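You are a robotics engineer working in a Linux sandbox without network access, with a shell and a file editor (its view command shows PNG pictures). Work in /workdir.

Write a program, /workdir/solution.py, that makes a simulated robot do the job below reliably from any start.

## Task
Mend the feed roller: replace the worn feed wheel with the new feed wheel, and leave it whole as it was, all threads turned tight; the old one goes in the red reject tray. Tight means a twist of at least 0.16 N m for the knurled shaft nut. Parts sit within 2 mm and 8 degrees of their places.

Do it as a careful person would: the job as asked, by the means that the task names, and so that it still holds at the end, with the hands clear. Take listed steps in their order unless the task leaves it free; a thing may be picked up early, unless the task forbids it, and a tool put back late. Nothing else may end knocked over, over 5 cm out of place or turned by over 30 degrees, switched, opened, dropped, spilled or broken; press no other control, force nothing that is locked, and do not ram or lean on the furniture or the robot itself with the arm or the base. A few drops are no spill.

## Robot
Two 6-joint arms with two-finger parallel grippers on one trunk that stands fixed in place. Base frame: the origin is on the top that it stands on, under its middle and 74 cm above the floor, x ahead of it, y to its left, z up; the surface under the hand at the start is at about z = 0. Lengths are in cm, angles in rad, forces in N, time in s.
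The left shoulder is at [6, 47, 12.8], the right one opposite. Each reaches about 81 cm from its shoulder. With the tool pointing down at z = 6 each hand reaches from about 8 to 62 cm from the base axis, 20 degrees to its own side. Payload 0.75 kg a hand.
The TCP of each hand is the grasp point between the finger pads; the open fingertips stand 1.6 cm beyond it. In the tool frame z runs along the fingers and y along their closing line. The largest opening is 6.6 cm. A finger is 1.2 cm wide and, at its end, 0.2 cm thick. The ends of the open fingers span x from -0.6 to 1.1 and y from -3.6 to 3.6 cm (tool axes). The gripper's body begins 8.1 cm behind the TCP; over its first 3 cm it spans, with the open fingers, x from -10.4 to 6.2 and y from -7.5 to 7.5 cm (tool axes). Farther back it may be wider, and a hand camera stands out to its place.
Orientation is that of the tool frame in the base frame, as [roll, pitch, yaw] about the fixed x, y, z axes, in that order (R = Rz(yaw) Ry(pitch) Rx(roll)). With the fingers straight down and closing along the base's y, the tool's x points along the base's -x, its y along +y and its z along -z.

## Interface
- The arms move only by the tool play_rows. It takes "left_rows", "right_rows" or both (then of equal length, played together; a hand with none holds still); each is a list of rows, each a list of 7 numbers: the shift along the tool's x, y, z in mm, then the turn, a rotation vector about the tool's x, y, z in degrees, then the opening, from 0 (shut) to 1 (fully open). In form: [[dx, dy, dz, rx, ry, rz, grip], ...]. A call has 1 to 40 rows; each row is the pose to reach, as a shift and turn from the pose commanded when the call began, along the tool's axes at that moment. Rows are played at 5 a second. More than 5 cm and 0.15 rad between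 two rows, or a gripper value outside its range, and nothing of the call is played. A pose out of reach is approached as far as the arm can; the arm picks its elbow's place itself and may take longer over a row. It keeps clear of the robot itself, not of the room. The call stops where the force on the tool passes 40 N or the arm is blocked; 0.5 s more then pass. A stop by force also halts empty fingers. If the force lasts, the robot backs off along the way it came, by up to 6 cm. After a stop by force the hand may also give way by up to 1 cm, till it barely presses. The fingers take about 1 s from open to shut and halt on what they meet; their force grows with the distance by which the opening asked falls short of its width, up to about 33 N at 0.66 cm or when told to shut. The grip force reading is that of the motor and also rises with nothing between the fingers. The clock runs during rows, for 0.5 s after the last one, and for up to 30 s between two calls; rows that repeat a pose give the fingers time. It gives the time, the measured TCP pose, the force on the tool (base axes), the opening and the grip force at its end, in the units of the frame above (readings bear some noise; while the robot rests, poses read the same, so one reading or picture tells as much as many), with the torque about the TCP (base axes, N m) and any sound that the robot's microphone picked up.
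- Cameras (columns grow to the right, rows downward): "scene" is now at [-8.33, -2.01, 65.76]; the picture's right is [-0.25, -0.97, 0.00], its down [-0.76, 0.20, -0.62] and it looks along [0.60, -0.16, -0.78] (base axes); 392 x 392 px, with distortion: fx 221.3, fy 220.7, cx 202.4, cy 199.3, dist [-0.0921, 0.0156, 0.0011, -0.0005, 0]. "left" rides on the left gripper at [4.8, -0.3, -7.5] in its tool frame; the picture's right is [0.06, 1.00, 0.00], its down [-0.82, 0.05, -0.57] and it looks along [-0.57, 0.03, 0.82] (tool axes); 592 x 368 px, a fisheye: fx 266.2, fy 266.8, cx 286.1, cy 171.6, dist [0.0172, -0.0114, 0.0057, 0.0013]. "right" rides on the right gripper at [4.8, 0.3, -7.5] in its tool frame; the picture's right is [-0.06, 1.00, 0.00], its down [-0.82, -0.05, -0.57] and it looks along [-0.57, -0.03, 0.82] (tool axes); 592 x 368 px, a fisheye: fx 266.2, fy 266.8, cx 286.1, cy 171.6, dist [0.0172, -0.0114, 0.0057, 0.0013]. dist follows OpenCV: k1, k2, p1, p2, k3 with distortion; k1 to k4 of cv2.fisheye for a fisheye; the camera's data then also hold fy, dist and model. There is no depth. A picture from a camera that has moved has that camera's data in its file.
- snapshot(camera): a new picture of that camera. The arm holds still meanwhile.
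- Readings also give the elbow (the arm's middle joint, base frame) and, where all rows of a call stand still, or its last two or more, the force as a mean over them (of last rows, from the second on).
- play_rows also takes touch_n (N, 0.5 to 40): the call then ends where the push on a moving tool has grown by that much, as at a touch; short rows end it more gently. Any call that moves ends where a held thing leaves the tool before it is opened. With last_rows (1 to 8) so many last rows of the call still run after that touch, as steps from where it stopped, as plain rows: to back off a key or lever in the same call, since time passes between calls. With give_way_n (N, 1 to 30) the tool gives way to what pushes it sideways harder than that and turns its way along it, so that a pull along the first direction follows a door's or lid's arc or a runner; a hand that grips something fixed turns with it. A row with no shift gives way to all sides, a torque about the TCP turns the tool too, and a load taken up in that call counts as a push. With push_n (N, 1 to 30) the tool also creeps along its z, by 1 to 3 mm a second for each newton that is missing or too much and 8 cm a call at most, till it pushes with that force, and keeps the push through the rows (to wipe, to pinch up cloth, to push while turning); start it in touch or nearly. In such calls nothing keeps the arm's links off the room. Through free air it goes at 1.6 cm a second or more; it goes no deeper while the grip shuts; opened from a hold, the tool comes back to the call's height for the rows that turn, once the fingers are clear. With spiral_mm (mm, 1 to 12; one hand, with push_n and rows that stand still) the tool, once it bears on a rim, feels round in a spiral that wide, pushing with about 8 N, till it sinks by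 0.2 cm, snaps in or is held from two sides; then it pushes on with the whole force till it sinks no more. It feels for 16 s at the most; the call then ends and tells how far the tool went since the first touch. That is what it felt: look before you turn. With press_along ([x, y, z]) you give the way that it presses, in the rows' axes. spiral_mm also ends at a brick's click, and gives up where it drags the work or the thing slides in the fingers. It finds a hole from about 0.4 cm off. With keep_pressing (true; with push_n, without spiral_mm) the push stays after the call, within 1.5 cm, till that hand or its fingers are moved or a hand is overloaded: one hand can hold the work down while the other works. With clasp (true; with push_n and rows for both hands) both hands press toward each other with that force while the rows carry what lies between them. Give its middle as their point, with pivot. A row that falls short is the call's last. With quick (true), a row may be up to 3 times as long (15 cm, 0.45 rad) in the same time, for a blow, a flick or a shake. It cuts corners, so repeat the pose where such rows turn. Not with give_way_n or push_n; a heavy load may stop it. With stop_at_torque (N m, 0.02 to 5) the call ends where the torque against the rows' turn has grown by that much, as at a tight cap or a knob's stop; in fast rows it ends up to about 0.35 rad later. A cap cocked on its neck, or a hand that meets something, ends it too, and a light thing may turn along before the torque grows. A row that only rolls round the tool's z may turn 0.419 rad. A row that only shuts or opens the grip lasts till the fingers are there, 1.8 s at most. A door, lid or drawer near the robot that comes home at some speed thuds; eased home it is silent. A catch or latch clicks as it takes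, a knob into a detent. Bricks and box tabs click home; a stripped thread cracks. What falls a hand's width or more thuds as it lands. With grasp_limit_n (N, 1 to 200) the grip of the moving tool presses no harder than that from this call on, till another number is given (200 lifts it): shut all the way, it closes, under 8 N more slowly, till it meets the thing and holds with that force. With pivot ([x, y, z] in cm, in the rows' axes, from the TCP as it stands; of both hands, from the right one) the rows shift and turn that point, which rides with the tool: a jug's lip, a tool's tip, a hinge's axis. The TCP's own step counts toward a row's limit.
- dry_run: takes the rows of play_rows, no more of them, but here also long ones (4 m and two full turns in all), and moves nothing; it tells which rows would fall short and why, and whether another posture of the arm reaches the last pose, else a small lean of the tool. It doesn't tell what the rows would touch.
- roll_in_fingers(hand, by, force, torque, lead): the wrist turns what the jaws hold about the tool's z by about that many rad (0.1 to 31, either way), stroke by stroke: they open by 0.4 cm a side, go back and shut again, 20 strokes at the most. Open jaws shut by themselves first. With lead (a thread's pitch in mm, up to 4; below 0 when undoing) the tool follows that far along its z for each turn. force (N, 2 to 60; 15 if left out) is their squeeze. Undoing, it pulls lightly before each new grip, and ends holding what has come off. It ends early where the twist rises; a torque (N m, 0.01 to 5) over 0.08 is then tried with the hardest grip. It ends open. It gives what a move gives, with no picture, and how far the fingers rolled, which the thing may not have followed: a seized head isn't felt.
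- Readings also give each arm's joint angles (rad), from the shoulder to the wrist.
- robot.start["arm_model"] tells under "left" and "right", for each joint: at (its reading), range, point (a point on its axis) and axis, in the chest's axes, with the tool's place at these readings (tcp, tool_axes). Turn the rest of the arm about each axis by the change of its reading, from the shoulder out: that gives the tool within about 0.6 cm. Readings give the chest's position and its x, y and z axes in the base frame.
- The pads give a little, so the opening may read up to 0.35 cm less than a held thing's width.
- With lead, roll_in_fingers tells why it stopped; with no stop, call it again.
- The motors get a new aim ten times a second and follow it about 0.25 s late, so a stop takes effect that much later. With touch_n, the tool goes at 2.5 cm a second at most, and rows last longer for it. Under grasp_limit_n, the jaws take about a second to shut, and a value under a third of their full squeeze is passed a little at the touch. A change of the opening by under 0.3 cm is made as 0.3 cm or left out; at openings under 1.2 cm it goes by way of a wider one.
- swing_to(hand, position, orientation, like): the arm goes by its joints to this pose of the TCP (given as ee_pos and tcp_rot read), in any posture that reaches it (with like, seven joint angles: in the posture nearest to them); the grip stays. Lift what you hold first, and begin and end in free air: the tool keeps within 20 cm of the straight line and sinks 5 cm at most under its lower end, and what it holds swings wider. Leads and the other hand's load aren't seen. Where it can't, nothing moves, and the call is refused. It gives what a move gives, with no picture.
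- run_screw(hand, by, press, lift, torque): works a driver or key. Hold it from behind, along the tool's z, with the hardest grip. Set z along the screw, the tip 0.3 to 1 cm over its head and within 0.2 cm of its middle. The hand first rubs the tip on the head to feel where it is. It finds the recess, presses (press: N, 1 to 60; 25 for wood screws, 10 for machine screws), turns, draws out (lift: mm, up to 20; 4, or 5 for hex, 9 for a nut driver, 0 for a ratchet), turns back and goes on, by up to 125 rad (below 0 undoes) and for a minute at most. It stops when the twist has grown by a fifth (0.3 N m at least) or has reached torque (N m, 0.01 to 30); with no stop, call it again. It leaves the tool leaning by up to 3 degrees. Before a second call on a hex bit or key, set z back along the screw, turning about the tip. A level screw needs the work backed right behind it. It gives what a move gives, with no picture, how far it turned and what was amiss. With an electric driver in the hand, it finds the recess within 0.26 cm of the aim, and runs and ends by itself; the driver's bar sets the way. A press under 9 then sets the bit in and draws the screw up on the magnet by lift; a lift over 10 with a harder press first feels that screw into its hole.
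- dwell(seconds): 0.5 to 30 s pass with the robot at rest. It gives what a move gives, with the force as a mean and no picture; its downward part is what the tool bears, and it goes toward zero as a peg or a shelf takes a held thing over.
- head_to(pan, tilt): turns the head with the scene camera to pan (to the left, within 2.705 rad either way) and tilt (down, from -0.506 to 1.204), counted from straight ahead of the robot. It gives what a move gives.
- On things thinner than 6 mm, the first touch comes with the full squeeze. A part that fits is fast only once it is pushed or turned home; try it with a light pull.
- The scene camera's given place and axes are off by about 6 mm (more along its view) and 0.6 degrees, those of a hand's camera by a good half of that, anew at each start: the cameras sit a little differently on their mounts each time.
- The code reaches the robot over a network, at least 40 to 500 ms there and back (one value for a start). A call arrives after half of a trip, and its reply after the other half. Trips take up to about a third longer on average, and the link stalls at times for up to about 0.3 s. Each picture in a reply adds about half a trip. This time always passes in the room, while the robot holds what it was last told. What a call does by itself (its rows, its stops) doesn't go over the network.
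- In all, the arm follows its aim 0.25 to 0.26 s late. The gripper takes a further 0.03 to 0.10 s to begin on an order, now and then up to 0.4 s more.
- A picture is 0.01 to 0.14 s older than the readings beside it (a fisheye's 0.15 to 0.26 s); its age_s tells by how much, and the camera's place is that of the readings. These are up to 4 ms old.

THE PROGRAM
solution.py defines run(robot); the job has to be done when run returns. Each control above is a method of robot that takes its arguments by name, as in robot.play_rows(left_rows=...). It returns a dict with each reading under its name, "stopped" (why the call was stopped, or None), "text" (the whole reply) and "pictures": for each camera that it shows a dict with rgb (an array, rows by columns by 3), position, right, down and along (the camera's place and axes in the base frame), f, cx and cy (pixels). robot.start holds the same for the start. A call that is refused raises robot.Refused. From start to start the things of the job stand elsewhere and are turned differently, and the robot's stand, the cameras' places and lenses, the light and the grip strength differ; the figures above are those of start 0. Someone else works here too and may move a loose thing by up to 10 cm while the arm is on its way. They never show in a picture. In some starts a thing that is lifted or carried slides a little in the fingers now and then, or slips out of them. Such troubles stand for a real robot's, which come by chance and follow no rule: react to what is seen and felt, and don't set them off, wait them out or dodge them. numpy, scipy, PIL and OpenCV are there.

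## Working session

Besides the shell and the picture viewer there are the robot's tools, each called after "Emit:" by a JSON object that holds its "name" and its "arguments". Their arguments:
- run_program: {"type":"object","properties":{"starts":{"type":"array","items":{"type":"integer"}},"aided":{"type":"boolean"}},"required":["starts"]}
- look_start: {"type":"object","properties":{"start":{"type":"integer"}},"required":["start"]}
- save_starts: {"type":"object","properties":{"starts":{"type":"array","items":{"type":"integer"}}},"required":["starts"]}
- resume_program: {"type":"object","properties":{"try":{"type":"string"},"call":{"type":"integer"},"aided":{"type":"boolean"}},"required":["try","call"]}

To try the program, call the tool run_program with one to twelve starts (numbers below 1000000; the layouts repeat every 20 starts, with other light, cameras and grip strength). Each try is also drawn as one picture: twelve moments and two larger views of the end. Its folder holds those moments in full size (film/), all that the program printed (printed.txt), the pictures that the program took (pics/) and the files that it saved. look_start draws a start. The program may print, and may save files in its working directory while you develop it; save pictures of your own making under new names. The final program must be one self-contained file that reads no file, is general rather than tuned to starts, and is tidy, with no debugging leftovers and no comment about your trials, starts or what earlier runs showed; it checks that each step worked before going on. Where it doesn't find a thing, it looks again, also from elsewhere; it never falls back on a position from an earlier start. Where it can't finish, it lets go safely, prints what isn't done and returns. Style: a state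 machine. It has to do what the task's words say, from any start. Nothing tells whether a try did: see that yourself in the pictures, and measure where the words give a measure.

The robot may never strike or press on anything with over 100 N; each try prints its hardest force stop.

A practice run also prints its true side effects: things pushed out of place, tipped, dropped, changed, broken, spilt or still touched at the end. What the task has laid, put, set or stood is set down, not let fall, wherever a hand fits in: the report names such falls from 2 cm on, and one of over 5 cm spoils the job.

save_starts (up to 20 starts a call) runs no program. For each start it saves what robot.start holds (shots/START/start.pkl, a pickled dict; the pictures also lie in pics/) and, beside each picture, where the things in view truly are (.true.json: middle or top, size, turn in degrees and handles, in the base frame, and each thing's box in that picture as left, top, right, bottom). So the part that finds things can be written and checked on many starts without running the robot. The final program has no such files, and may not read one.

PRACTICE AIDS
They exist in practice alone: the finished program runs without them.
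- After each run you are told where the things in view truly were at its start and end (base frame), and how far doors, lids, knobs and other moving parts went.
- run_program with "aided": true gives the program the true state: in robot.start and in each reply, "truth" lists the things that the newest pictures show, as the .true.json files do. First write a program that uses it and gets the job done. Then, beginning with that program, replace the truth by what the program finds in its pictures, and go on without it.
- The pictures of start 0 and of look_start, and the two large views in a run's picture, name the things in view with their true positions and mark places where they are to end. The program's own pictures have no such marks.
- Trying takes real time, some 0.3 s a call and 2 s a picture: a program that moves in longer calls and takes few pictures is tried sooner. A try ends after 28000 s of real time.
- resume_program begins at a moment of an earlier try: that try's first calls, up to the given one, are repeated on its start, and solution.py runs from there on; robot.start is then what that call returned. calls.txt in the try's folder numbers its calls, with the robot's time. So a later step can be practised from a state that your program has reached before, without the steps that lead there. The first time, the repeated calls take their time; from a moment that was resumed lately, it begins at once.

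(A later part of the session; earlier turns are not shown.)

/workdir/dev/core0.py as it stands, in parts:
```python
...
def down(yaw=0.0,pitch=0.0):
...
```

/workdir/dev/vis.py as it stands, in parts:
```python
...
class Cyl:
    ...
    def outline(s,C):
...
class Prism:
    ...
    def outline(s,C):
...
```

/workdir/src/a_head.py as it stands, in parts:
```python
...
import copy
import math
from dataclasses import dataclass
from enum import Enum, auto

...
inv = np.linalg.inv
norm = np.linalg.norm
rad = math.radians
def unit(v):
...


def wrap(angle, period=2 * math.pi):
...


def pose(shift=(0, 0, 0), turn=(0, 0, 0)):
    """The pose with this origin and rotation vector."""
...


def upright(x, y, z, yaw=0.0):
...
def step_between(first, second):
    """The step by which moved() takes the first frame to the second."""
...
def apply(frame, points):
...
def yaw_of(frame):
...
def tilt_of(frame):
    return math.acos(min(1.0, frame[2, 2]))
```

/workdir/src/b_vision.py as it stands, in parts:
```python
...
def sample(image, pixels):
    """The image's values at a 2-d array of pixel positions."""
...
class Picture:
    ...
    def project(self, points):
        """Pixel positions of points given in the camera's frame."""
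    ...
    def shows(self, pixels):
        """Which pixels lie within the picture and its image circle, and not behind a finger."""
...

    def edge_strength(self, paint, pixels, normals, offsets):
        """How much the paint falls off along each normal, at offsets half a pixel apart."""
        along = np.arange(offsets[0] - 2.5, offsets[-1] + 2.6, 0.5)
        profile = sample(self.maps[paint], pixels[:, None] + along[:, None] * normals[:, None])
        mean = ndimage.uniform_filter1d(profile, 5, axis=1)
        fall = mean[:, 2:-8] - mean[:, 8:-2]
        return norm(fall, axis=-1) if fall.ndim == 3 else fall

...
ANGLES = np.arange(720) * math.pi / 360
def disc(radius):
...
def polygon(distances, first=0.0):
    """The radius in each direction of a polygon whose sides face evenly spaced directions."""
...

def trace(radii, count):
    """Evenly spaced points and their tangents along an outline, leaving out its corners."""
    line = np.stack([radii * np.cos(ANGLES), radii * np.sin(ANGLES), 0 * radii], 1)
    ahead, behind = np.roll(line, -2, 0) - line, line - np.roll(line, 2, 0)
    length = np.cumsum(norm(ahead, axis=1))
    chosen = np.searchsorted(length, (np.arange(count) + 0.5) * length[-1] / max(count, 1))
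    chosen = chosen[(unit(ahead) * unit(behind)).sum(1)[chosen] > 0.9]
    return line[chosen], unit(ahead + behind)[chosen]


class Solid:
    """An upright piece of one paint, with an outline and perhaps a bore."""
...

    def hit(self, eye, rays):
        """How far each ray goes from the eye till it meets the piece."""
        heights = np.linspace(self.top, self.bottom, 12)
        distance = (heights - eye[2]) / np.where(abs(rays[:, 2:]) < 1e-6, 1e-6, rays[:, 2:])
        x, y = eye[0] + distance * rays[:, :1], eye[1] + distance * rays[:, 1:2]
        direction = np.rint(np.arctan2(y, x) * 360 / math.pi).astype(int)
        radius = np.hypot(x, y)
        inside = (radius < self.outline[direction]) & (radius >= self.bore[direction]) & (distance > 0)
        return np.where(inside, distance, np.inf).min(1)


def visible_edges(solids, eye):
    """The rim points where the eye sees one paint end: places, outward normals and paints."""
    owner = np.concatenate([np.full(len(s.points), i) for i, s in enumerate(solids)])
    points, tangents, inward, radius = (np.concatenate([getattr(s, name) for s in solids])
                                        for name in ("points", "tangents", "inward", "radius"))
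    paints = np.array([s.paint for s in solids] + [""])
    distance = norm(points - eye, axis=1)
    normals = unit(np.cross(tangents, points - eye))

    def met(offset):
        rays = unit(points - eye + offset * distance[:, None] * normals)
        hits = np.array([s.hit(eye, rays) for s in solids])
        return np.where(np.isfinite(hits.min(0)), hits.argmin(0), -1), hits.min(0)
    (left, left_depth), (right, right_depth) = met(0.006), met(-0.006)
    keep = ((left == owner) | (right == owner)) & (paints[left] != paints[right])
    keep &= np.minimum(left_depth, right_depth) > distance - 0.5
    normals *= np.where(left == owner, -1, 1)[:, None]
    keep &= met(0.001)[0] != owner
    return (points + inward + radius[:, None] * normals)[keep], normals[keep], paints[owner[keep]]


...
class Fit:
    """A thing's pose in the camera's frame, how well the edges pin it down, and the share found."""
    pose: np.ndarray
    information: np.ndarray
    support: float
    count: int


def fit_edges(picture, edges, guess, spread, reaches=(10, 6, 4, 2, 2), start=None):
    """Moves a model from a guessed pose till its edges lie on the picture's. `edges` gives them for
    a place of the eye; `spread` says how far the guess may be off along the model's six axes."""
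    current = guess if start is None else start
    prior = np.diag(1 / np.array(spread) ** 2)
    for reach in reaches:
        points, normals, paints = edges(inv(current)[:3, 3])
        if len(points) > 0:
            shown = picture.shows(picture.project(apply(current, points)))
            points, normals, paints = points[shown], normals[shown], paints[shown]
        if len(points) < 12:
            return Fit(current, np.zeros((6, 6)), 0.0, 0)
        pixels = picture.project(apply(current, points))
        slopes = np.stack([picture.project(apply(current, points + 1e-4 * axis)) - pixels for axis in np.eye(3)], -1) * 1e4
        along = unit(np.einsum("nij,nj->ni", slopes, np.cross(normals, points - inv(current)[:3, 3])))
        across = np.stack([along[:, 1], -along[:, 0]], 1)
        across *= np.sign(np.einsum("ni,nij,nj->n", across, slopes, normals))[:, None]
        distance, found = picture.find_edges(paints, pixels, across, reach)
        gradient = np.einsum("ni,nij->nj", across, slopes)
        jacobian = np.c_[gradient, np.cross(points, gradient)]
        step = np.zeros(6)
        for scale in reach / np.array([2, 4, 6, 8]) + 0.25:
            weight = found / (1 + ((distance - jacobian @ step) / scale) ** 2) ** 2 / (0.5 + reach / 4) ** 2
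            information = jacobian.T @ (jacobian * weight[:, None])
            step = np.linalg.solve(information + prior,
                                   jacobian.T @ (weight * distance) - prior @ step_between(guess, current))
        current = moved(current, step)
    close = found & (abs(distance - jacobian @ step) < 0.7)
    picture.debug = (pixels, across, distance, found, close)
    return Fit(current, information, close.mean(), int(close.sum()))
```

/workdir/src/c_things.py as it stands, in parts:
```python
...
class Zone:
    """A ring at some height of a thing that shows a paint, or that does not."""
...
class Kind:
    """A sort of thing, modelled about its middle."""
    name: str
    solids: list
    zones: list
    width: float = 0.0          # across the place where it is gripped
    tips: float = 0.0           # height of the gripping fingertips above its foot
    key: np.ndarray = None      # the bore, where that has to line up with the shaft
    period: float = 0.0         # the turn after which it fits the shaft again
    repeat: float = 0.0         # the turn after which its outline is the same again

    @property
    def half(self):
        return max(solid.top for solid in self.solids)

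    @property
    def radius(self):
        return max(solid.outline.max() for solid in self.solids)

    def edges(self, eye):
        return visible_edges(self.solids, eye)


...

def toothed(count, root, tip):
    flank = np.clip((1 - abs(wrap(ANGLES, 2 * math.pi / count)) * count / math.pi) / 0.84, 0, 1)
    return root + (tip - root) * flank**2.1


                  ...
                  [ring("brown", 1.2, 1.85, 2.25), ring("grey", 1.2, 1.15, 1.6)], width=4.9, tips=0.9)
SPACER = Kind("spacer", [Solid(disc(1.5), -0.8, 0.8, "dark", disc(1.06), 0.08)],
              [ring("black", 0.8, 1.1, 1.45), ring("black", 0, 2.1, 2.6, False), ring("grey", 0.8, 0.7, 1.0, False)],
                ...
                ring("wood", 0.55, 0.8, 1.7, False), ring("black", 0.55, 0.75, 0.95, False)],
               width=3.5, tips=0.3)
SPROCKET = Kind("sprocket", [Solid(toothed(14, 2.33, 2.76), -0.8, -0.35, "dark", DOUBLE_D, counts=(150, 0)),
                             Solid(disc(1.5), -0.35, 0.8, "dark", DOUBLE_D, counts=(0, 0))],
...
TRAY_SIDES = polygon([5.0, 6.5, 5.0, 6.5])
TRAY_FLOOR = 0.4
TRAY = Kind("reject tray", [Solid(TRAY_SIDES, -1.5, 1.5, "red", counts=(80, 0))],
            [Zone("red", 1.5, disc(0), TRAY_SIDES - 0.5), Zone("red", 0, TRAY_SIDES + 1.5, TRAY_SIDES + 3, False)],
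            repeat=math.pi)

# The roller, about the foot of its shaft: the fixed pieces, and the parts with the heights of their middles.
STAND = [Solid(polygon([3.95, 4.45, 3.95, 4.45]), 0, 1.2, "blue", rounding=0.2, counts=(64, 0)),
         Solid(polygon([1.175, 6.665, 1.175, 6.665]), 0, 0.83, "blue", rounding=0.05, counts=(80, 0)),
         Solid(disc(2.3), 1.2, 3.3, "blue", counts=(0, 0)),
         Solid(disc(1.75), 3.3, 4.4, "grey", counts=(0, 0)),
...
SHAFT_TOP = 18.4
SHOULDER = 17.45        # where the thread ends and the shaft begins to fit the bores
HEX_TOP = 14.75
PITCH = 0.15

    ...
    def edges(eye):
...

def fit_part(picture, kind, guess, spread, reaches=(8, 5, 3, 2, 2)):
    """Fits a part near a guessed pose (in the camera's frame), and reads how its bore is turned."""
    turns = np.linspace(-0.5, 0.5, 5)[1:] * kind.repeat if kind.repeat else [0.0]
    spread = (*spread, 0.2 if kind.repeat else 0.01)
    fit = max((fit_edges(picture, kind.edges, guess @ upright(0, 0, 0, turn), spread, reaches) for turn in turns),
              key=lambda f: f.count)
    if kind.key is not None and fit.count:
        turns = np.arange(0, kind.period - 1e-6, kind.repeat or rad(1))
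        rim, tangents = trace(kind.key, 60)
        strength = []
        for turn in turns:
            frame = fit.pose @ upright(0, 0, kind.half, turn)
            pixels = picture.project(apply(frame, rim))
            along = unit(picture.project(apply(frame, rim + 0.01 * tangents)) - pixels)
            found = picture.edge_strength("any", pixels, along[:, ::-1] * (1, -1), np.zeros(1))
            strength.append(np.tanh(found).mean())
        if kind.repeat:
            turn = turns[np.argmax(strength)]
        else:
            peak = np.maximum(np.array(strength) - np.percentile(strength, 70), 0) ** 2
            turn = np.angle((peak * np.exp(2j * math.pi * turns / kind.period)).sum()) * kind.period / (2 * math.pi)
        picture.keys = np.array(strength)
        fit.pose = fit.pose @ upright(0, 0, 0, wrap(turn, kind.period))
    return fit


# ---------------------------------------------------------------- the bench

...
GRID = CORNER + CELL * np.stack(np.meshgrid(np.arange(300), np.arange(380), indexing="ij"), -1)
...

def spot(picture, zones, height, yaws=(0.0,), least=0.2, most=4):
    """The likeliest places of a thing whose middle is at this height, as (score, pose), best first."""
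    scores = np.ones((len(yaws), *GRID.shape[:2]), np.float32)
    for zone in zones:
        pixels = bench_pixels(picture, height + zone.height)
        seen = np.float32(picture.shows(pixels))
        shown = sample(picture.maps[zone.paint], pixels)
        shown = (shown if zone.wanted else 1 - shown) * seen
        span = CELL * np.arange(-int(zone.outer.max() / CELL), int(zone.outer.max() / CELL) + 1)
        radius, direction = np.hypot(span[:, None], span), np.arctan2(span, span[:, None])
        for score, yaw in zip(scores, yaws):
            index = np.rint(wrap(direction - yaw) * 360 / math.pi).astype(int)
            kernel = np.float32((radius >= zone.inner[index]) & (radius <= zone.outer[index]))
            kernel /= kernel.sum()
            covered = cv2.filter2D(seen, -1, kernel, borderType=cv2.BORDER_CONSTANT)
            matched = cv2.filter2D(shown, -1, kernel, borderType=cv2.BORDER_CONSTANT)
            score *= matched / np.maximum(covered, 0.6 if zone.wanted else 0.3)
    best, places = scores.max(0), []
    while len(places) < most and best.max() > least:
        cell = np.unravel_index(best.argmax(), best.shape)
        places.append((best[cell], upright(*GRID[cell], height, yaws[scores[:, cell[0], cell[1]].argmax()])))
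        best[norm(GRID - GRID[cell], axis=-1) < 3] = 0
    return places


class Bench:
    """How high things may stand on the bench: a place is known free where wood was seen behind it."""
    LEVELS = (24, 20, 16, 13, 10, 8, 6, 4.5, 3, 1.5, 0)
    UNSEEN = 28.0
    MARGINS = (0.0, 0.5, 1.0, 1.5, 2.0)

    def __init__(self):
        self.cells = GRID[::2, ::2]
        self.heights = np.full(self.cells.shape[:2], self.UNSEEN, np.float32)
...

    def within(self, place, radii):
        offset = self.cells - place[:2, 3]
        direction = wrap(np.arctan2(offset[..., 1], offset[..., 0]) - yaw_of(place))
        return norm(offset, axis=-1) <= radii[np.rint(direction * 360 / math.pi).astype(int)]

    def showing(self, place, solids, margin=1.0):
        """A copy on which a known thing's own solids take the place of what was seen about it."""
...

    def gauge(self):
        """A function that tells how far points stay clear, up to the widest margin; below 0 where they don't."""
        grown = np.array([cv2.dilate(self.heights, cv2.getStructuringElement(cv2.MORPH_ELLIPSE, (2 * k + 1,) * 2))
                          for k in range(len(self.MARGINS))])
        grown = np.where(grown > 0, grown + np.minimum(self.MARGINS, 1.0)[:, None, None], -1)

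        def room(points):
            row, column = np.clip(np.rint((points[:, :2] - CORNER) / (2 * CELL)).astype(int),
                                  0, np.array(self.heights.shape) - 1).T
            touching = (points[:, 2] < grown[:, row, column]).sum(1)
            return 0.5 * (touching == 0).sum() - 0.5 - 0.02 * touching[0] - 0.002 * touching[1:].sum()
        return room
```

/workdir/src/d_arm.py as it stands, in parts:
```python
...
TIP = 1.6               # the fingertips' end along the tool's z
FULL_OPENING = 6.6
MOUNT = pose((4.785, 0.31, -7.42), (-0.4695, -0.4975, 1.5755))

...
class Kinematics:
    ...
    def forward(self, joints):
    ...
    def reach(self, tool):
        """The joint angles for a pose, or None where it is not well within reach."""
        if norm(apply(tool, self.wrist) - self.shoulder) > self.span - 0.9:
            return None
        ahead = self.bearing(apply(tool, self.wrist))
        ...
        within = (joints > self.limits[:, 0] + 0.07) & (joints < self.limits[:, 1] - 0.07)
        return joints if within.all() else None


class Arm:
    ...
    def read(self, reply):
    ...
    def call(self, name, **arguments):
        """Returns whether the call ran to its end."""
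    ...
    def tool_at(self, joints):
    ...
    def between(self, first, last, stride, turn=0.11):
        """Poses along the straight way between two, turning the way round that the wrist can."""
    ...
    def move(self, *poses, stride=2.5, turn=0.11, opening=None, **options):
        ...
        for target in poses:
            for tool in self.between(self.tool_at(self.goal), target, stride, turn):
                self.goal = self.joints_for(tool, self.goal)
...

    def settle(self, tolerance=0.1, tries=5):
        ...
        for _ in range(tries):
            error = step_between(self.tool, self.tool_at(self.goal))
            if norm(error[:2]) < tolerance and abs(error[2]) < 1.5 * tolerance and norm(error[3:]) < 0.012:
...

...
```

```bash
cd /workdir; cp -r src /tmp/src_021; python3 - <<'E'
def sub(path, pairs):
    s=open(path).read()
    for a,b in pairs:
        assert s.count(a)==1,(path,a,s.count(a)); s=s.replace(a,b)
    open(path,'w').write(s)
sub('src/a_head.py',[("import math\nfrom dataclasses","import math\nfrom collections import Counter\nfrom dataclasses"),
("""    return math.acos(min(1.0, frame[2, 2]))
""","""    return math.acos(min(1.0, abs(frame[2, 2])))


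def apart(first, second):
    \"\"\"The distance between two poses as seen from above.\"\"\"
    return norm(first[:2, 3] - second[:2, 3])
""")])
sub('src/b_vision.py',[
("""    def edge_strength(self,""","""    def paint_at(self, paint, points):
        \"\"\"How much of a paint the picture shows at points given in the camera's frame.\"\"\"
        pixels = self.project(points)
        shown = self.shows(pixels)
        return (sample(self.maps[paint], pixels[None])[0] * shown).sum() / max(shown.sum(), 1)

    def hiding(self, things):
        \"\"\"A copy that leaves out what some solids cover; they are given with their poses.\"\"\"
        mask = np.zeros(self.hidden.shape, np.uint8)
        for place, solids in things:
            for solid in solids:
                points = apply(inv(self.camera) @ place, solid.rims(1.08))
                pixels = self.project(points[points[:, 2] > 0])
                if len(pixels):
                    cv2.fillConvexPoly(mask, cv2.convexHull(np.int32(pixels)), 1)
        other = copy.copy(self)
        other.hidden = np.maximum(self.hidden, cv2.dilate(mask, np.ones((5, 5))))
        return other

    def on_ray(self, point, height):
        \"\"\"The point at a height that the picture shows in the same place as another.\"\"\"
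        eye = self.camera[:3, 3]
        return eye + (point - eye) * (height - eye[2]) / (point[2] - eye[2])

    def edge_strength(self,"""),
("""def trace(radii, count):""","""def encloses(place, radii, points):
    \"\"\"Which points lie within an outline that stands at a place, as seen from above.\"\"\"
    offset = points[..., :2] - place[:2, 3]
    direction = wrap(np.arctan2(offset[..., 1], offset[..., 0]) - yaw_of(place))
    return norm(offset, axis=-1) < radii[np.rint(direction * 360 / math.pi).astype(int)]


def circuit(radii, height):
    \"\"\"An outline's points at a height.\"\"\"
    return np.stack([radii * np.cos(ANGLES), radii * np.sin(ANGLES), np.full(len(ANGLES), height)], 1)


def trace(radii, count):"""),
("    line = np.stack([radii * np.cos(ANGLES), radii * np.sin(ANGLES), 0 * radii], 1)\n","    line = circuit(radii, 0.0)\n"),
("""    def hit(self, eye, rays):""","""    def rims(self, scale):
        return np.vstack([circuit(scale * self.outline, height)[::10] for height in (self.bottom, self.top)])

    def hit(self, eye, rays):"""),
("""def visible_edges(solids, eye):
    \"\"\"The rim points where the eye sees one paint end: places, outward normals and paints.\"\"\"""",
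"""def visible_edges(solids, eye, others=()):
    \"\"\"The rim points where the eye sees one paint end: places, outward normals and paints.
    The other solids only hide and border.\"\"\""""),
("""    paints = np.array([s.paint for s in solids] + [""])""","""    solids = [*solids, *others]
    paints = np.array([s.paint for s in solids] + [""])"""),
("""    \"\"\"A thing's pose in the camera's frame, how well the edges pin it down, and the share found.\"\"\"
    pose: np.ndarray
    information: np.ndarray
    support: float
    count: int
""","""    \"\"\"A thing's pose in the camera's frame, and how well the edges pin it down.\"\"\"
    pose: np.ndarray
    information: np.ndarray
    count: int = 0          # edge points found
    support: float = 0.0    # their share of those in view
    share: float = 0.0      # their share of all
"""),
("""        if len(points) > 0:
            shown""","""        total = len(points)
        if total > 0:
            shown"""),
("return Fit(current, np.zeros((6, 6)), 0.0, 0)","return Fit(current, np.zeros((6, 6)))"),
("""    close = found & (abs(distance - jacobian @ step) < 0.7)
    picture.debug = (pixels, across, distance, found, close)
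    return Fit(current, information, close.mean(), int(close.sum()))""",
"""    close = found & (abs(distance - jacobian @ step) < np.maximum(0.7, 0.04 * norm(gradient, axis=1)))
    return Fit(current, information, int(close.sum()), close.mean(), close.sum() / total)"""),
])
sub('src/c_things.py',[
("""    def edges(self, eye):
        return visible_edges(self.solids, eye)
""","""    def height_at(self, tilt):
        \"\"\"How high its middle is above what it stands on, when it is tilted.\"\"\"
        return self.solids[0].outline.max() * math.sin(tilt) + self.half * math.cos(tilt)

    def likeness(self, picture, seen):
        \"\"\"How well the colours agree with a pose in the camera's frame: the face's paint, and no bare bench.\"\"\"
        face, side = self.zones[0], np.sign(inv(seen)[2, 3])
        points = circuit((face.inner + face.outer) / 2, side * face.height)[::15]
        covered = 1 - picture.paint_at("wood", apply(seen, self.solids[0].rims(0.82)))
        return min(1.0, 1.5 * picture.paint_at(face.paint, apply(seen, points))) * covered**2
"""),
("""def toothed(count, root, tip):
    flank = np.clip((1 - abs(wrap(ANGLES, 2 * math.pi / count))""","""def toothed(count, root, tip, first):
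    flank = np.clip((1 - abs(wrap(ANGLES - first, 2 * math.pi / count))"""),
("""[Solid(toothed(14, 2.33, 2.76), -0.8""","""[Solid(toothed(14, 2.33, 2.76, rad(2.2)), -0.8"""),
("""disc(1.06), 0.08)],""","""disc(1.06), 0.08, (48, 16))],"""),
("width=3.5, tips=0.3)","width=3.5, tips=0.2)"),
("""TRAY_FLOOR = 0.4
""","""TRAY_WALLS = Solid(TRAY_SIDES, -1.5, 1.5, "red", TRAY_SIDES - 0.6, counts=(0, 0))
TRAY_FLOOR = 0.4
"""),
("""STAND = [Solid(polygon([3.95, 4.45, 3.95, 4.45]), 0, 1.2, "blue", rounding=0.2, counts=(64, 0)),
         Solid(polygon([1.175, 6.665, 1.175, 6.665]), 0, 0.83, "blue", rounding=0.05, counts=(80, 0)),
         Solid(disc(2.3),""","""BASE = [Solid(polygon([3.95, 4.45, 3.95, 4.45]), 0, 1.2, "blue", rounding=0.2, counts=(64, 0)),
        Solid(polygon([1.175, 6.665, 1.175, 6.665]), 0, 0.83, "blue", rounding=0.05, counts=(80, 0))]
SHAFT = [Solid(disc(2.3),"""),
("""SHOULDER = 17.45        # where the thread ends and the shaft begins to fit the bores
HEX_TOP = 14.75
""","""STEPS = (17.45, 15.85, 14.75)       # where the shaft widens: to its flats, to round and to hexagonal
"""),
])
s=open('src/c_things.py').read()
a=s.index('def fit_part'); b=s.index('# ---------------------------------------------------------------- the bench')
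s=s[:a]+'''def fit_thing(picture, kind, guess, spread, reaches=(8, 5, 3, 2, 2), others=()):
    """Fits a thing near a guessed pose in the camera's frame; the other solids are given in its own."""
    turns = np.linspace(-0.5, 0.5, 5)[1:] * kind.repeat if kind.repeat else [0.0]
    spread = (*spread, 0.2 if kind.repeat else 0.01)
    fits = [fit_edges(picture, lambda eye: visible_edges(kind.solids, eye, others),
                      guess @ upright(0, 0, 0, turn), spread, reaches) for turn in turns]
    return max(fits, key=lambda fit: fit.count)


def keyed(picture, kind, seen):
    """A pose in the camera's frame, turned about its axis to the way the bore is seen to lie."""
    if kind.key is None:
        return seen
    turns = np.arange(0, kind.period - 1e-6, kind.repeat or rad(1))
    rim, tangents = trace(kind.key, 60)
    strength = []
    for turn in turns:
        frame = seen @ upright(0, 0, kind.half, turn)
        pixels = picture.project(apply(frame, rim))
        along = unit(picture.project(apply(frame, rim + 0.01 * tangents)) - pixels)
        strength.append(np.tanh(picture.edge_strength("any", pixels, along[:, ::-1] * (1, -1), np.zeros(1))).mean())
    if kind.repeat:
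        turn = turns[np.argmax(strength)]
    else:
        peak = np.maximum(np.array(strength) - np.percentile(strength, 70), 0) ** 2
        turn = np.angle((peak * np.exp(2j * math.pi * turns / kind.period)).sum()) * kind.period / (2 * math.pi)
    return seen @ upright(0, 0, 0, wrap(turn, kind.period))


def fit_flat(picture, kind, guess):
    """Fits a thing that lies flat near a guessed pose in the base frame."""
    seen = inv(picture.camera) @ guess
    spread = (0.6, 0.6, 0.004 * norm(seen[:3, 3]) + 0.05, 0.008, 0.008)
    return fit_thing(picture, kind, seen, spread, (10, 7, 4, 3, 2, 2))


def fit_tilted(picture, kind, point, floor):
    """Fits a part that leans or stands on its edge where the picture shows a point."""
    fits = []
    for tilt in np.radians([25, 55, 90]):
        middle = picture.on_ray(point, floor + kind.height_at(tilt))
        for toward in np.radians(np.arange(0, 180 if tilt > 1.5 else 360, 45)):
            guess = pose(middle, (tilt * math.cos(toward), tilt * math.sin(toward), 0))
            fit = fit_thing(picture, kind, inv(picture.camera) @ guess, (0.8, 0.8, 0.8, 0.3, 0.3), (12, 8, 5, 3, 2))
            place = picture.camera @ fit.pose
            if -0.6 < place[2, 3] - floor - kind.height_at(tilt_of(place)) < 1.8:
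                fits.append(fit)
    return fits


'''+s[b:]
a=s.index('    def within(self'); b=s.index('    def gauge(self')
s=s[:a]+'''    def showing(self, things, gone=()):
        """A copy on which known things take the place of what was seen about them; those gone leave none."""
        other = copy.deepcopy(self)
        for place, solids in (*things, *gone):
            other.heights[encloses(place, np.max([solid.outline for solid in solids], 0) + 1, self.cells)] = 0
        for place, solids in things:
            for solid in solids:
                covered = encloses(place, solid.outline, self.cells) & ~encloses(place, solid.bore, self.cells)
                other.heights[covered] = np.maximum(other.heights[covered], place[2, 3] + solid.top)
        return other

'''+s[b:]
s=s.replace('''        """A function that tells how far points stay clear, up to the widest margin; below 0 where they don't."""''','''        """A function that tells how far points stay clear, up to the widest margin."""''')
s=s.replace('''            return 0.5 * (touching == 0).sum() - 0.5 - 0.02 * touching[0] - 0.002 * touching[1:].sum()
''','''            if touching[0]:
                return -math.inf
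            return 0.5 * (touching[1:] == 0).sum() - 0.4 * math.tanh(touching.sum() / 200)
''')
s=s.replace('''            [Zone("red", 1.5, disc(0), TRAY_SIDES - 0.5), Zone("red", 0, TRAY_SIDES + 1.5, TRAY_SIDES + 3, False)],
            repeat=math.pi)''','''            [Zone("red", 1.5, disc(0), TRAY_SIDES - 0.5), Zone("red", 0, TRAY_SIDES + 1.5, TRAY_SIDES + 3, False)],
            round=False)''')
s=s.replace('''    repeat: float = 0.0         # the turn after which its outline is the same again
''','''    repeat: float = 0.0         # the turn from one of its teeth to the next
    round: bool = True
''')
s=s.replace("spread = (*spread, 0.2 if kind.repeat else 0.01)","spread = (*spread, 0.2 if kind.repeat or not kind.round else 0.01)")
s=s.replace('''def spot(picture, zones, height, yaws=(0.0,), least=0.2, most=4):
    """The likeliest places of a thing whose middle is at this height, as (score, pose), best first."""''','''def spot(picture, zones, height, yaws=(0.0,), least=0.2, most=4):
    """The likeliest poses of a thing whose middle is at this height, best first."""''')
s=s.replace("places.append((best[cell], upright(*GRID[cell], height, yaws[scores[:, cell[0], cell[1]].argmax()])))","places.append(upright(*GRID[cell], height, yaws[scores[:, cell[0], cell[1]].argmax()]))")
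s=s.replace('''class Bench:''','''def spot_flat(picture, kind):
    return spot(picture, kind.zones, kind.half, (0.0,) if kind.round else np.radians(np.arange(0, 180, 15)))


class Bench:''')
open('src/c_things.py','w').write(s)
sub('src/d_arm.py',[
("""FULL_OPENING = 6.6
""","""PAD = 0.2               # where the pads hold a part best, along the tool's x
FULL_OPENING = 6.6
"""),
("""        return joints if within.all() else None""","""        return joints if within.all() and np.allclose(self.forward(joints), tool, atol=0.01) else None"""),
("""    @property
    def force(self):
        return np.array(self.reply["right_wrist_force"])
""","""    @property
    def aim(self):
        return self.tool_at(self.goal)

    def twist(self):
        \"\"\"The torque with which the hand is turning something clockwise, from two readings.\"\"\"
        first = self.reply["right_moment"][2]
        self.call("dwell", seconds=0.5)
        return (first + self.reply["right_moment"][2]) / 2
"""),
("for tool in self.between(self.tool_at(self.goal), target, stride, turn):","for tool in self.between(self.aim, target, stride, turn):"),
("error = step_between(self.tool, self.tool_at(self.goal))","error = step_between(self.tool, self.aim)"),
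])
E
sed -n '/^BASE/,/^PITCH/p' src/c_things.py
```

```text
BASE = [Solid(polygon([3.95, 4.45, 3.95, 4.45]), 0, 1.2, "blue", rounding=0.2, counts=(64, 0)),
        Solid(polygon([1.175, 6.665, 1.175, 6.665]), 0, 0.83, "blue", rounding=0.05, counts=(80, 0))]
SHAFT = [Solid(disc(2.3), 1.2, 3.3, "blue", counts=(0, 0)),
         Solid(disc(1.75), 3.3, 4.4, "grey", counts=(0, 0)),
         Solid(disc(0.9), 4.4, 14.7, "grey", counts=(0, 0)),
         Solid(disc(0.72), 14.7, 17.45, "grey", counts=(0, 0)),
         Solid(disc(0.4), 17.45, 18.4, "grey", counts=(0, 0))]
STACK = [(WHEEL, 5.6), (SPACER, 7.6), (WHEEL, 9.6), (SPACER, 11.6), (WHEEL, 13.6), (BEARING, 15.4),
         (SPROCKET, 16.8), (NUT, 18.3)]
ROLLER_ZONES = [ring("blue", 1.2, 2.8, 3.8), ring("wood", 9.6, 0, 1.8, False), ring("black", 16.4, 0, 2.4)]
SHAFT_TOP = 18.4
STEPS = (17.45, 15.85, 14.75)       # where the shaft widens: to its flats, to round and to hexagonal
PITCH = 0.15
```

```bash
cd /workdir; ls; ls src dev; wc -l src/*.py; cat src/a_head.py
```

```text
dev
pics
runs
shots
solution.py
src
start0
dev:
ba1.py
ba2.py
base.py
base2.py
cam.py
core0.py
e1.py
e2.py
e3.py
e4.py
e5.py
e6.py
e7.py
e8.py
e9.py
events.py
holds.py
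kfit.py
kin.py
lab.py
leads.py
lg.py
mk.sh
mont.py
moves.py
tail.py
trk.py
vis.py
z_dev.py

src:
a_head.py
b_vision.py
c_things.py
d_arm.py
f_job.py
   75 src/a_head.py
  243 src/b_vision.py
  249 src/c_things.py
  312 src/d_arm.py
  571 src/f_job.py
 1450 total
"""Mends the feed roller: takes the stack off its shaft down to the worn wheel, lays that wheel in
the reject tray, and builds the stack up again with the new wheel. Lengths are in cm, angles in rad.
"""
import copy
import math
from collections import Counter
from dataclasses import dataclass
from enum import Enum, auto

import cv2
import numpy as np
from scipy import ndimage
from scipy.optimize import least_squares
from scipy.spatial.transform import Rotation

# ---------------------------------------------------------------- poses, as 4 x 4 matrices

UP = np.array([0.0, 0.0, 1.0])
inv = np.linalg.inv
norm = np.linalg.norm
rad = math.radians


def unit(v):
    return v / np.maximum(norm(v, axis=-1, keepdims=True), 1e-12)


def wrap(angle, period=2 * math.pi):
    return (angle + period / 2) % period - period / 2


def pose(shift=(0, 0, 0), turn=(0, 0, 0)):
    """The pose with this origin and rotation vector."""
    result = np.eye(4)
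    result[:3, :3] = cv2.Rodrigues(np.array(turn, float))[0]
    result[:3, 3] = shift
    return result


def upright(x, y, z, yaw=0.0):
    return pose((x, y, z), (0, 0, yaw))


def shifted(frame, by):
    return pose(by) @ frame


def moved(frame, step):
    """The frame after a shift and a turn (six numbers) along its own axes."""
    return frame @ pose(step[:3], step[3:])


def step_between(first, second):
    """The step by which moved() takes the first frame to the second."""
    change = inv(first) @ second
    return np.r_[change[:3, 3], Rotation.from_matrix(change[:3, :3]).as_rotvec()]


def apply(frame, points):
    return np.asarray(points) @ frame[:3, :3].T + frame[:3, 3]


def yaw_of(frame):
    return math.atan2(frame[1, 0] - frame[0, 1], frame[0, 0] + frame[1, 1])


def tilt_of(frame):
    return math.acos(min(1.0, abs(frame[2, 2])))


def apart(first, second):
    """The distance between two poses as seen from above."""
    return norm(first[:2, 3] - second[:2, 3])
```

```bash
cd /workdir; cat src/b_*.py
```

```text
# ---------------------------------------------------------------- pictures


def soft(value, width):
    return 0.5 + 0.5 * np.tanh(value / (2 * width))


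def sample(image, pixels):
    """The image's values at a 2-d array of pixel positions."""
    return cv2.remap(image, pixels.astype(np.float32), None, cv2.INTER_LINEAR, borderMode=cv2.BORDER_REPLICATE)


class Picture:
    """A picture of the hand's fisheye camera, with colours taken relative to the bench top's."""

    def __init__(self, shot, bench=None):
        self.focal = np.array([shot["f"], shot["fy"]])
        self.middle = np.array([shot["cx"], shot["cy"]])
        self.distortion = np.r_[shot["dist"][::-1], 1.0]
        self.rgb = shot["rgb"].astype(np.float32)
        self.hidden = np.zeros(self.rgb.shape[:2], np.float32)
        log = np.log(cv2.GaussianBlur(self.rgb, (0, 0), 0.7) + 4)
        colour = np.dstack([log[..., 0] - log[..., 1], log[..., 1] - log[..., 2], log.mean(-1)])
        alike = (abs(colour - (WOOD if bench is None else bench)) < (0.13, 0.13, 0.6)).all(-1)
        self.bench = np.median(colour[alike], 0) if alike.sum() > 2000 else WOOD
        red, yellow, light = np.moveaxis(colour - self.bench, -1, 0)
        warm = red + yellow
        self.maps = {name: np.float32(image) for name, image in {
            "blue": soft(-warm - 0.58, 0.06) * soft(light + 1.9, 0.1),
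            "orange": soft(red - 0.28, 0.04) * soft(yellow - 0.2, 0.06),
            "red": soft(red - 0.45, 0.06) * soft(0.2 - yellow, 0.06),
            "gold": soft(0.28 - red, 0.04) * soft(yellow - 0.22, 0.05),
            "wood": soft(0.11 - abs(red), 0.015) * soft(0.13 - abs(yellow - 0.02), 0.015) * soft(light + 0.9, 0.1),
            "black": soft(-light - 0.75, 0.1) * soft(0.06 - red, 0.03) * soft(-yellow, 0.04),
            "grey": soft(light + 0.85, 0.1) * soft(0.05 - red, 0.03) * soft(-yellow - 0.12, 0.03),
            "brown": soft(-light - 0.4, 0.1) * soft(0.17 - np.hypot(red - 0.15, yellow + 0.05), 0.03),
            "dark": -light,
            "any": np.dstack([3 * red, 3 * yellow, 2 * light]),
        }.items()}

    def project(self, points):
        """Pixel positions of points given in the camera's frame."""
        off_axis = np.maximum(np.hypot(points[..., 0], points[..., 1]), 1e-9)
        angle = np.arctan2(off_axis, points[..., 2])
        scale = angle * np.polyval(self.distortion, angle**2) / off_axis
        return self.middle + self.focal * points[..., :2] * scale[..., None]

    def shows(self, pixels):
        """Which pixels lie within the picture and its image circle, and not behind a finger."""
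        inside = ((pixels > 4) & (pixels < np.array(self.hidden.shape[::-1]) - 5)).all(-1)
        inside &= norm(pixels - self.middle, axis=-1) < IMAGE_CIRCLE
        return inside & (sample(self.hidden, pixels.reshape(len(pixels), -1, 2)).reshape(inside.shape) < 0.5)

    def paint_at(self, paint, points):
        """How much of a paint the picture shows at points given in the camera's frame."""
        pixels = self.project(points)
        shown = self.shows(pixels)
        return (sample(self.maps[paint], pixels[None])[0] * shown).sum() / max(shown.sum(), 1)

    def hiding(self, things):
        """A copy that leaves out what some solids cover; they are given with their poses."""
        mask = np.zeros(self.hidden.shape, np.uint8)
        for place, solids in things:
            for solid in solids:
                points = apply(inv(self.camera) @ place, solid.rims(1.08))
                pixels = self.project(points[points[:, 2] > 0])
                if len(pixels):
                    cv2.fillConvexPoly(mask, cv2.convexHull(np.int32(pixels)), 1)
        other = copy.copy(self)
        other.hidden = np.maximum(self.hidden, cv2.dilate(mask, np.ones((5, 5))))
        return other

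    def on_ray(self, point, height):
        """The point at a height that the picture shows in the same place as another."""
        eye = self.camera[:3, 3]
        return eye + (point - eye) * (height - eye[2]) / (point[2] - eye[2])

    def edge_strength(self, paint, pixels, normals, offsets):
        """How much the paint falls off along each normal, at offsets half a pixel apart."""
        along = np.arange(offsets[0] - 2.5, offsets[-1] + 2.6, 0.5)
        profile = sample(self.maps[paint], pixels[:, None] + along[:, None] * normals[:, None])
        mean = ndimage.uniform_filter1d(profile, 5, axis=1)
        fall = mean[:, 2:-8] - mean[:, 8:-2]
        return norm(fall, axis=-1) if fall.ndim == 3 else fall

    def find_edges(self, paints, pixels, normals, reach):
        """The distance to the paint's edge along each normal, and whether there is one."""
        offsets = np.arange(-reach, reach + 0.1, 0.5)
        strength = np.zeros((len(pixels), len(offsets)))
        for paint in set(paints):
            rows = paints == paint
            strength[rows] = self.edge_strength(paint, pixels[rows], normals[rows], offsets)
        best = (np.tanh(strength) * np.exp(-0.35 * (offsets / reach) ** 2)).argmax(1)
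        distance = offsets[best]
        for _ in range(2):
            across = distance[:, None] + np.arange(-3, 3.1, 0.5)
            colours = sample(self.rgb, pixels[:, None] + across[..., None] * normals[:, None])
            inner, change = colours[:, :3].mean(1), colours[:, -3:].mean(1) - colours[:, :3].mean(1)
            share = ((colours - inner[:, None]) * change[:, None]).sum(-1) / ((change**2).sum(-1) + 1e-6)[:, None]
            distance = distance + np.clip(0.5 * (0.5 - share[:, 2:-2]).sum(1), -1.5, 1.5)
        return distance, strength[np.arange(len(best)), best] > 0.35


WOOD = np.array([0.11, 0.27, 4.9])
IMAGE_CIRCLE = 280

# ---------------------------------------------------------------- shapes, and fitting them to pictures

ANGLES = np.arange(720) * math.pi / 360


def disc(radius):
    return np.full(len(ANGLES), float(radius))


def polygon(distances, first=0.0):
    """The radius in each direction of a polygon whose sides face evenly spaced directions."""
    facing = first + np.arange(len(distances)) * 2 * math.pi / len(distances)
    return (np.array(distances) / np.maximum(np.cos(ANGLES[:, None] - facing), 1e-6)).min(1)


def encloses(place, radii, points):
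    """Which points lie within an outline that stands at a place, as seen from above."""
    offset = points[..., :2] - place[:2, 3]
    direction = wrap(np.arctan2(offset[..., 1], offset[..., 0]) - yaw_of(place))
    return norm(offset, axis=-1) < radii[np.rint(direction * 360 / math.pi).astype(int)]


def circuit(radii, height):
    """An outline's points at a height."""
    return np.stack([radii * np.cos(ANGLES), radii * np.sin(ANGLES), np.full(len(ANGLES), height)], 1)


def trace(radii, count):
    """Evenly spaced points and their tangents along an outline, leaving out its corners."""
    line = circuit(radii, 0.0)
    ahead, behind = np.roll(line, -2, 0) - line, line - np.roll(line, 2, 0)
    length = np.cumsum(norm(ahead, axis=1))
    chosen = np.searchsorted(length, (np.arange(count) + 0.5) * length[-1] / max(count, 1))
    chosen = chosen[(unit(ahead) * unit(behind)).sum(1)[chosen] > 0.9]
    return line[chosen], unit(ahead + behind)[chosen]


class Solid:
    """An upright piece of one paint, with an outline and perhaps a bore."""

    def __init__(self, outline, bottom, top, paint, bore=None, rounding=0.0, counts=(48, 32)):
        self.outline, self.bottom, self.top, self.paint = outline, bottom, top, paint
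        self.bore = disc(0) if bore is None else bore
        points, tangents, inward, radius = [], [], [], []
        for radii, count, curve in ((outline, counts[0], rounding), (self.bore, counts[1] * (bore is not None), 0)):
            line, along = trace(radii, count)
            for height, side in ((top, UP), (bottom, -UP)):
                points.append(line + height * UP)
                tangents.append(along)
                inward.append(-curve * (np.cross(along, UP) + side))
                radius.append(np.full(len(line), curve))
        self.points, self.tangents, self.inward, self.radius = map(np.concatenate, (points, tangents, inward, radius))

    def raised(self, height):
        other = copy.copy(self)
        other.bottom, other.top, other.points = self.bottom + height, self.top + height, self.points + height * UP
        return other

    def rims(self, scale):
        return np.vstack([circuit(scale * self.outline, height)[::10] for height in (self.bottom, self.top)])

    def hit(self, eye, rays):
        """How far each ray goes from the eye till it meets the piece."""
        heights = np.linspace(self.top, self.bottom, 12)
        distance = (heights - eye[2]) / np.where(abs(rays[:, 2:]) < 1e-6, 1e-6, rays[:, 2:])
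        x, y = eye[0] + distance * rays[:, :1], eye[1] + distance * rays[:, 1:2]
        direction = np.rint(np.arctan2(y, x) * 360 / math.pi).astype(int)
        radius = np.hypot(x, y)
        inside = (radius < self.outline[direction]) & (radius >= self.bore[direction]) & (distance > 0)
        return np.where(inside, distance, np.inf).min(1)


def visible_edges(solids, eye, others=()):
    """The rim points where the eye sees one paint end: places, outward normals and paints.
    The other solids only hide and border."""
    owner = np.concatenate([np.full(len(s.points), i) for i, s in enumerate(solids)])
    points, tangents, inward, radius = (np.concatenate([getattr(s, name) for s in solids])
                                        for name in ("points", "tangents", "inward", "radius"))
    solids = [*solids, *others]
    paints = np.array([s.paint for s in solids] + [""])
    distance = norm(points - eye, axis=1)
    normals = unit(np.cross(tangents, points - eye))

    def met(offset):
        rays = unit(points - eye + offset * distance[:, None] * normals)
        hits = np.array([s.hit(eye, rays) for s in solids])
        return np.where(np.isfinite(hits.min(0)), hits.argmin(0), -1), hits.min(0)
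    (left, left_depth), (right, right_depth) = met(0.006), met(-0.006)
    keep = ((left == owner) | (right == owner)) & (paints[left] != paints[right])
    keep &= np.minimum(left_depth, right_depth) > distance - 0.5
    normals *= np.where(left == owner, -1, 1)[:, None]
    keep &= met(0.001)[0] != owner
    return (points + inward + radius[:, None] * normals)[keep], normals[keep], paints[owner[keep]]


@dataclass
class Fit:
    """A thing's pose in the camera's frame, and how well the edges pin it down."""
    pose: np.ndarray
    information: np.ndarray
    count: int = 0          # edge points found
    support: float = 0.0    # their share of those in view
    share: float = 0.0      # their share of all


def fit_edges(picture, edges, guess, spread, reaches=(10, 6, 4, 2, 2), start=None):
    """Moves a model from a guessed pose till its edges lie on the picture's. `edges` gives them for
    a place of the eye; `spread` says how far the guess may be off along the model's six axes."""
    current = guess if start is None else start
    prior = np.diag(1 / np.array(spread) ** 2)
    for reach in reaches:
        points, normals, paints = edges(inv(current)[:3, 3])
        total = len(points)
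        if total > 0:
            shown = picture.shows(picture.project(apply(current, points)))
            points, normals, paints = points[shown], normals[shown], paints[shown]
        if len(points) < 12:
            return Fit(current, np.zeros((6, 6)))
        pixels = picture.project(apply(current, points))
        slopes = np.stack([picture.project(apply(current, points + 1e-4 * axis)) - pixels for axis in np.eye(3)], -1) * 1e4
        along = unit(np.einsum("nij,nj->ni", slopes, np.cross(normals, points - inv(current)[:3, 3])))
        across = np.stack([along[:, 1], -along[:, 0]], 1)
        across *= np.sign(np.einsum("ni,nij,nj->n", across, slopes, normals))[:, None]
        distance, found = picture.find_edges(paints, pixels, across, reach)
        gradient = np.einsum("ni,nij->nj", across, slopes)
        jacobian = np.c_[gradient, np.cross(points, gradient)]
        step = np.zeros(6)
        for scale in reach / np.array([2, 4, 6, 8]) + 0.25:
            weight = found / (1 + ((distance - jacobian @ step) / scale) ** 2) ** 2 / (0.5 + reach / 4) ** 2
            information = jacobian.T @ (jacobian * weight[:, None])
            step = np.linalg.solve(information + prior,
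                                   jacobian.T @ (weight * distance) - prior @ step_between(guess, current))
        current = moved(current, step)
    close = found & (abs(distance - jacobian @ step) < np.maximum(0.7, 0.04 * norm(gradient, axis=1)))
    return Fit(current, information, int(close.sum()), close.mean(), close.sum() / total)
```

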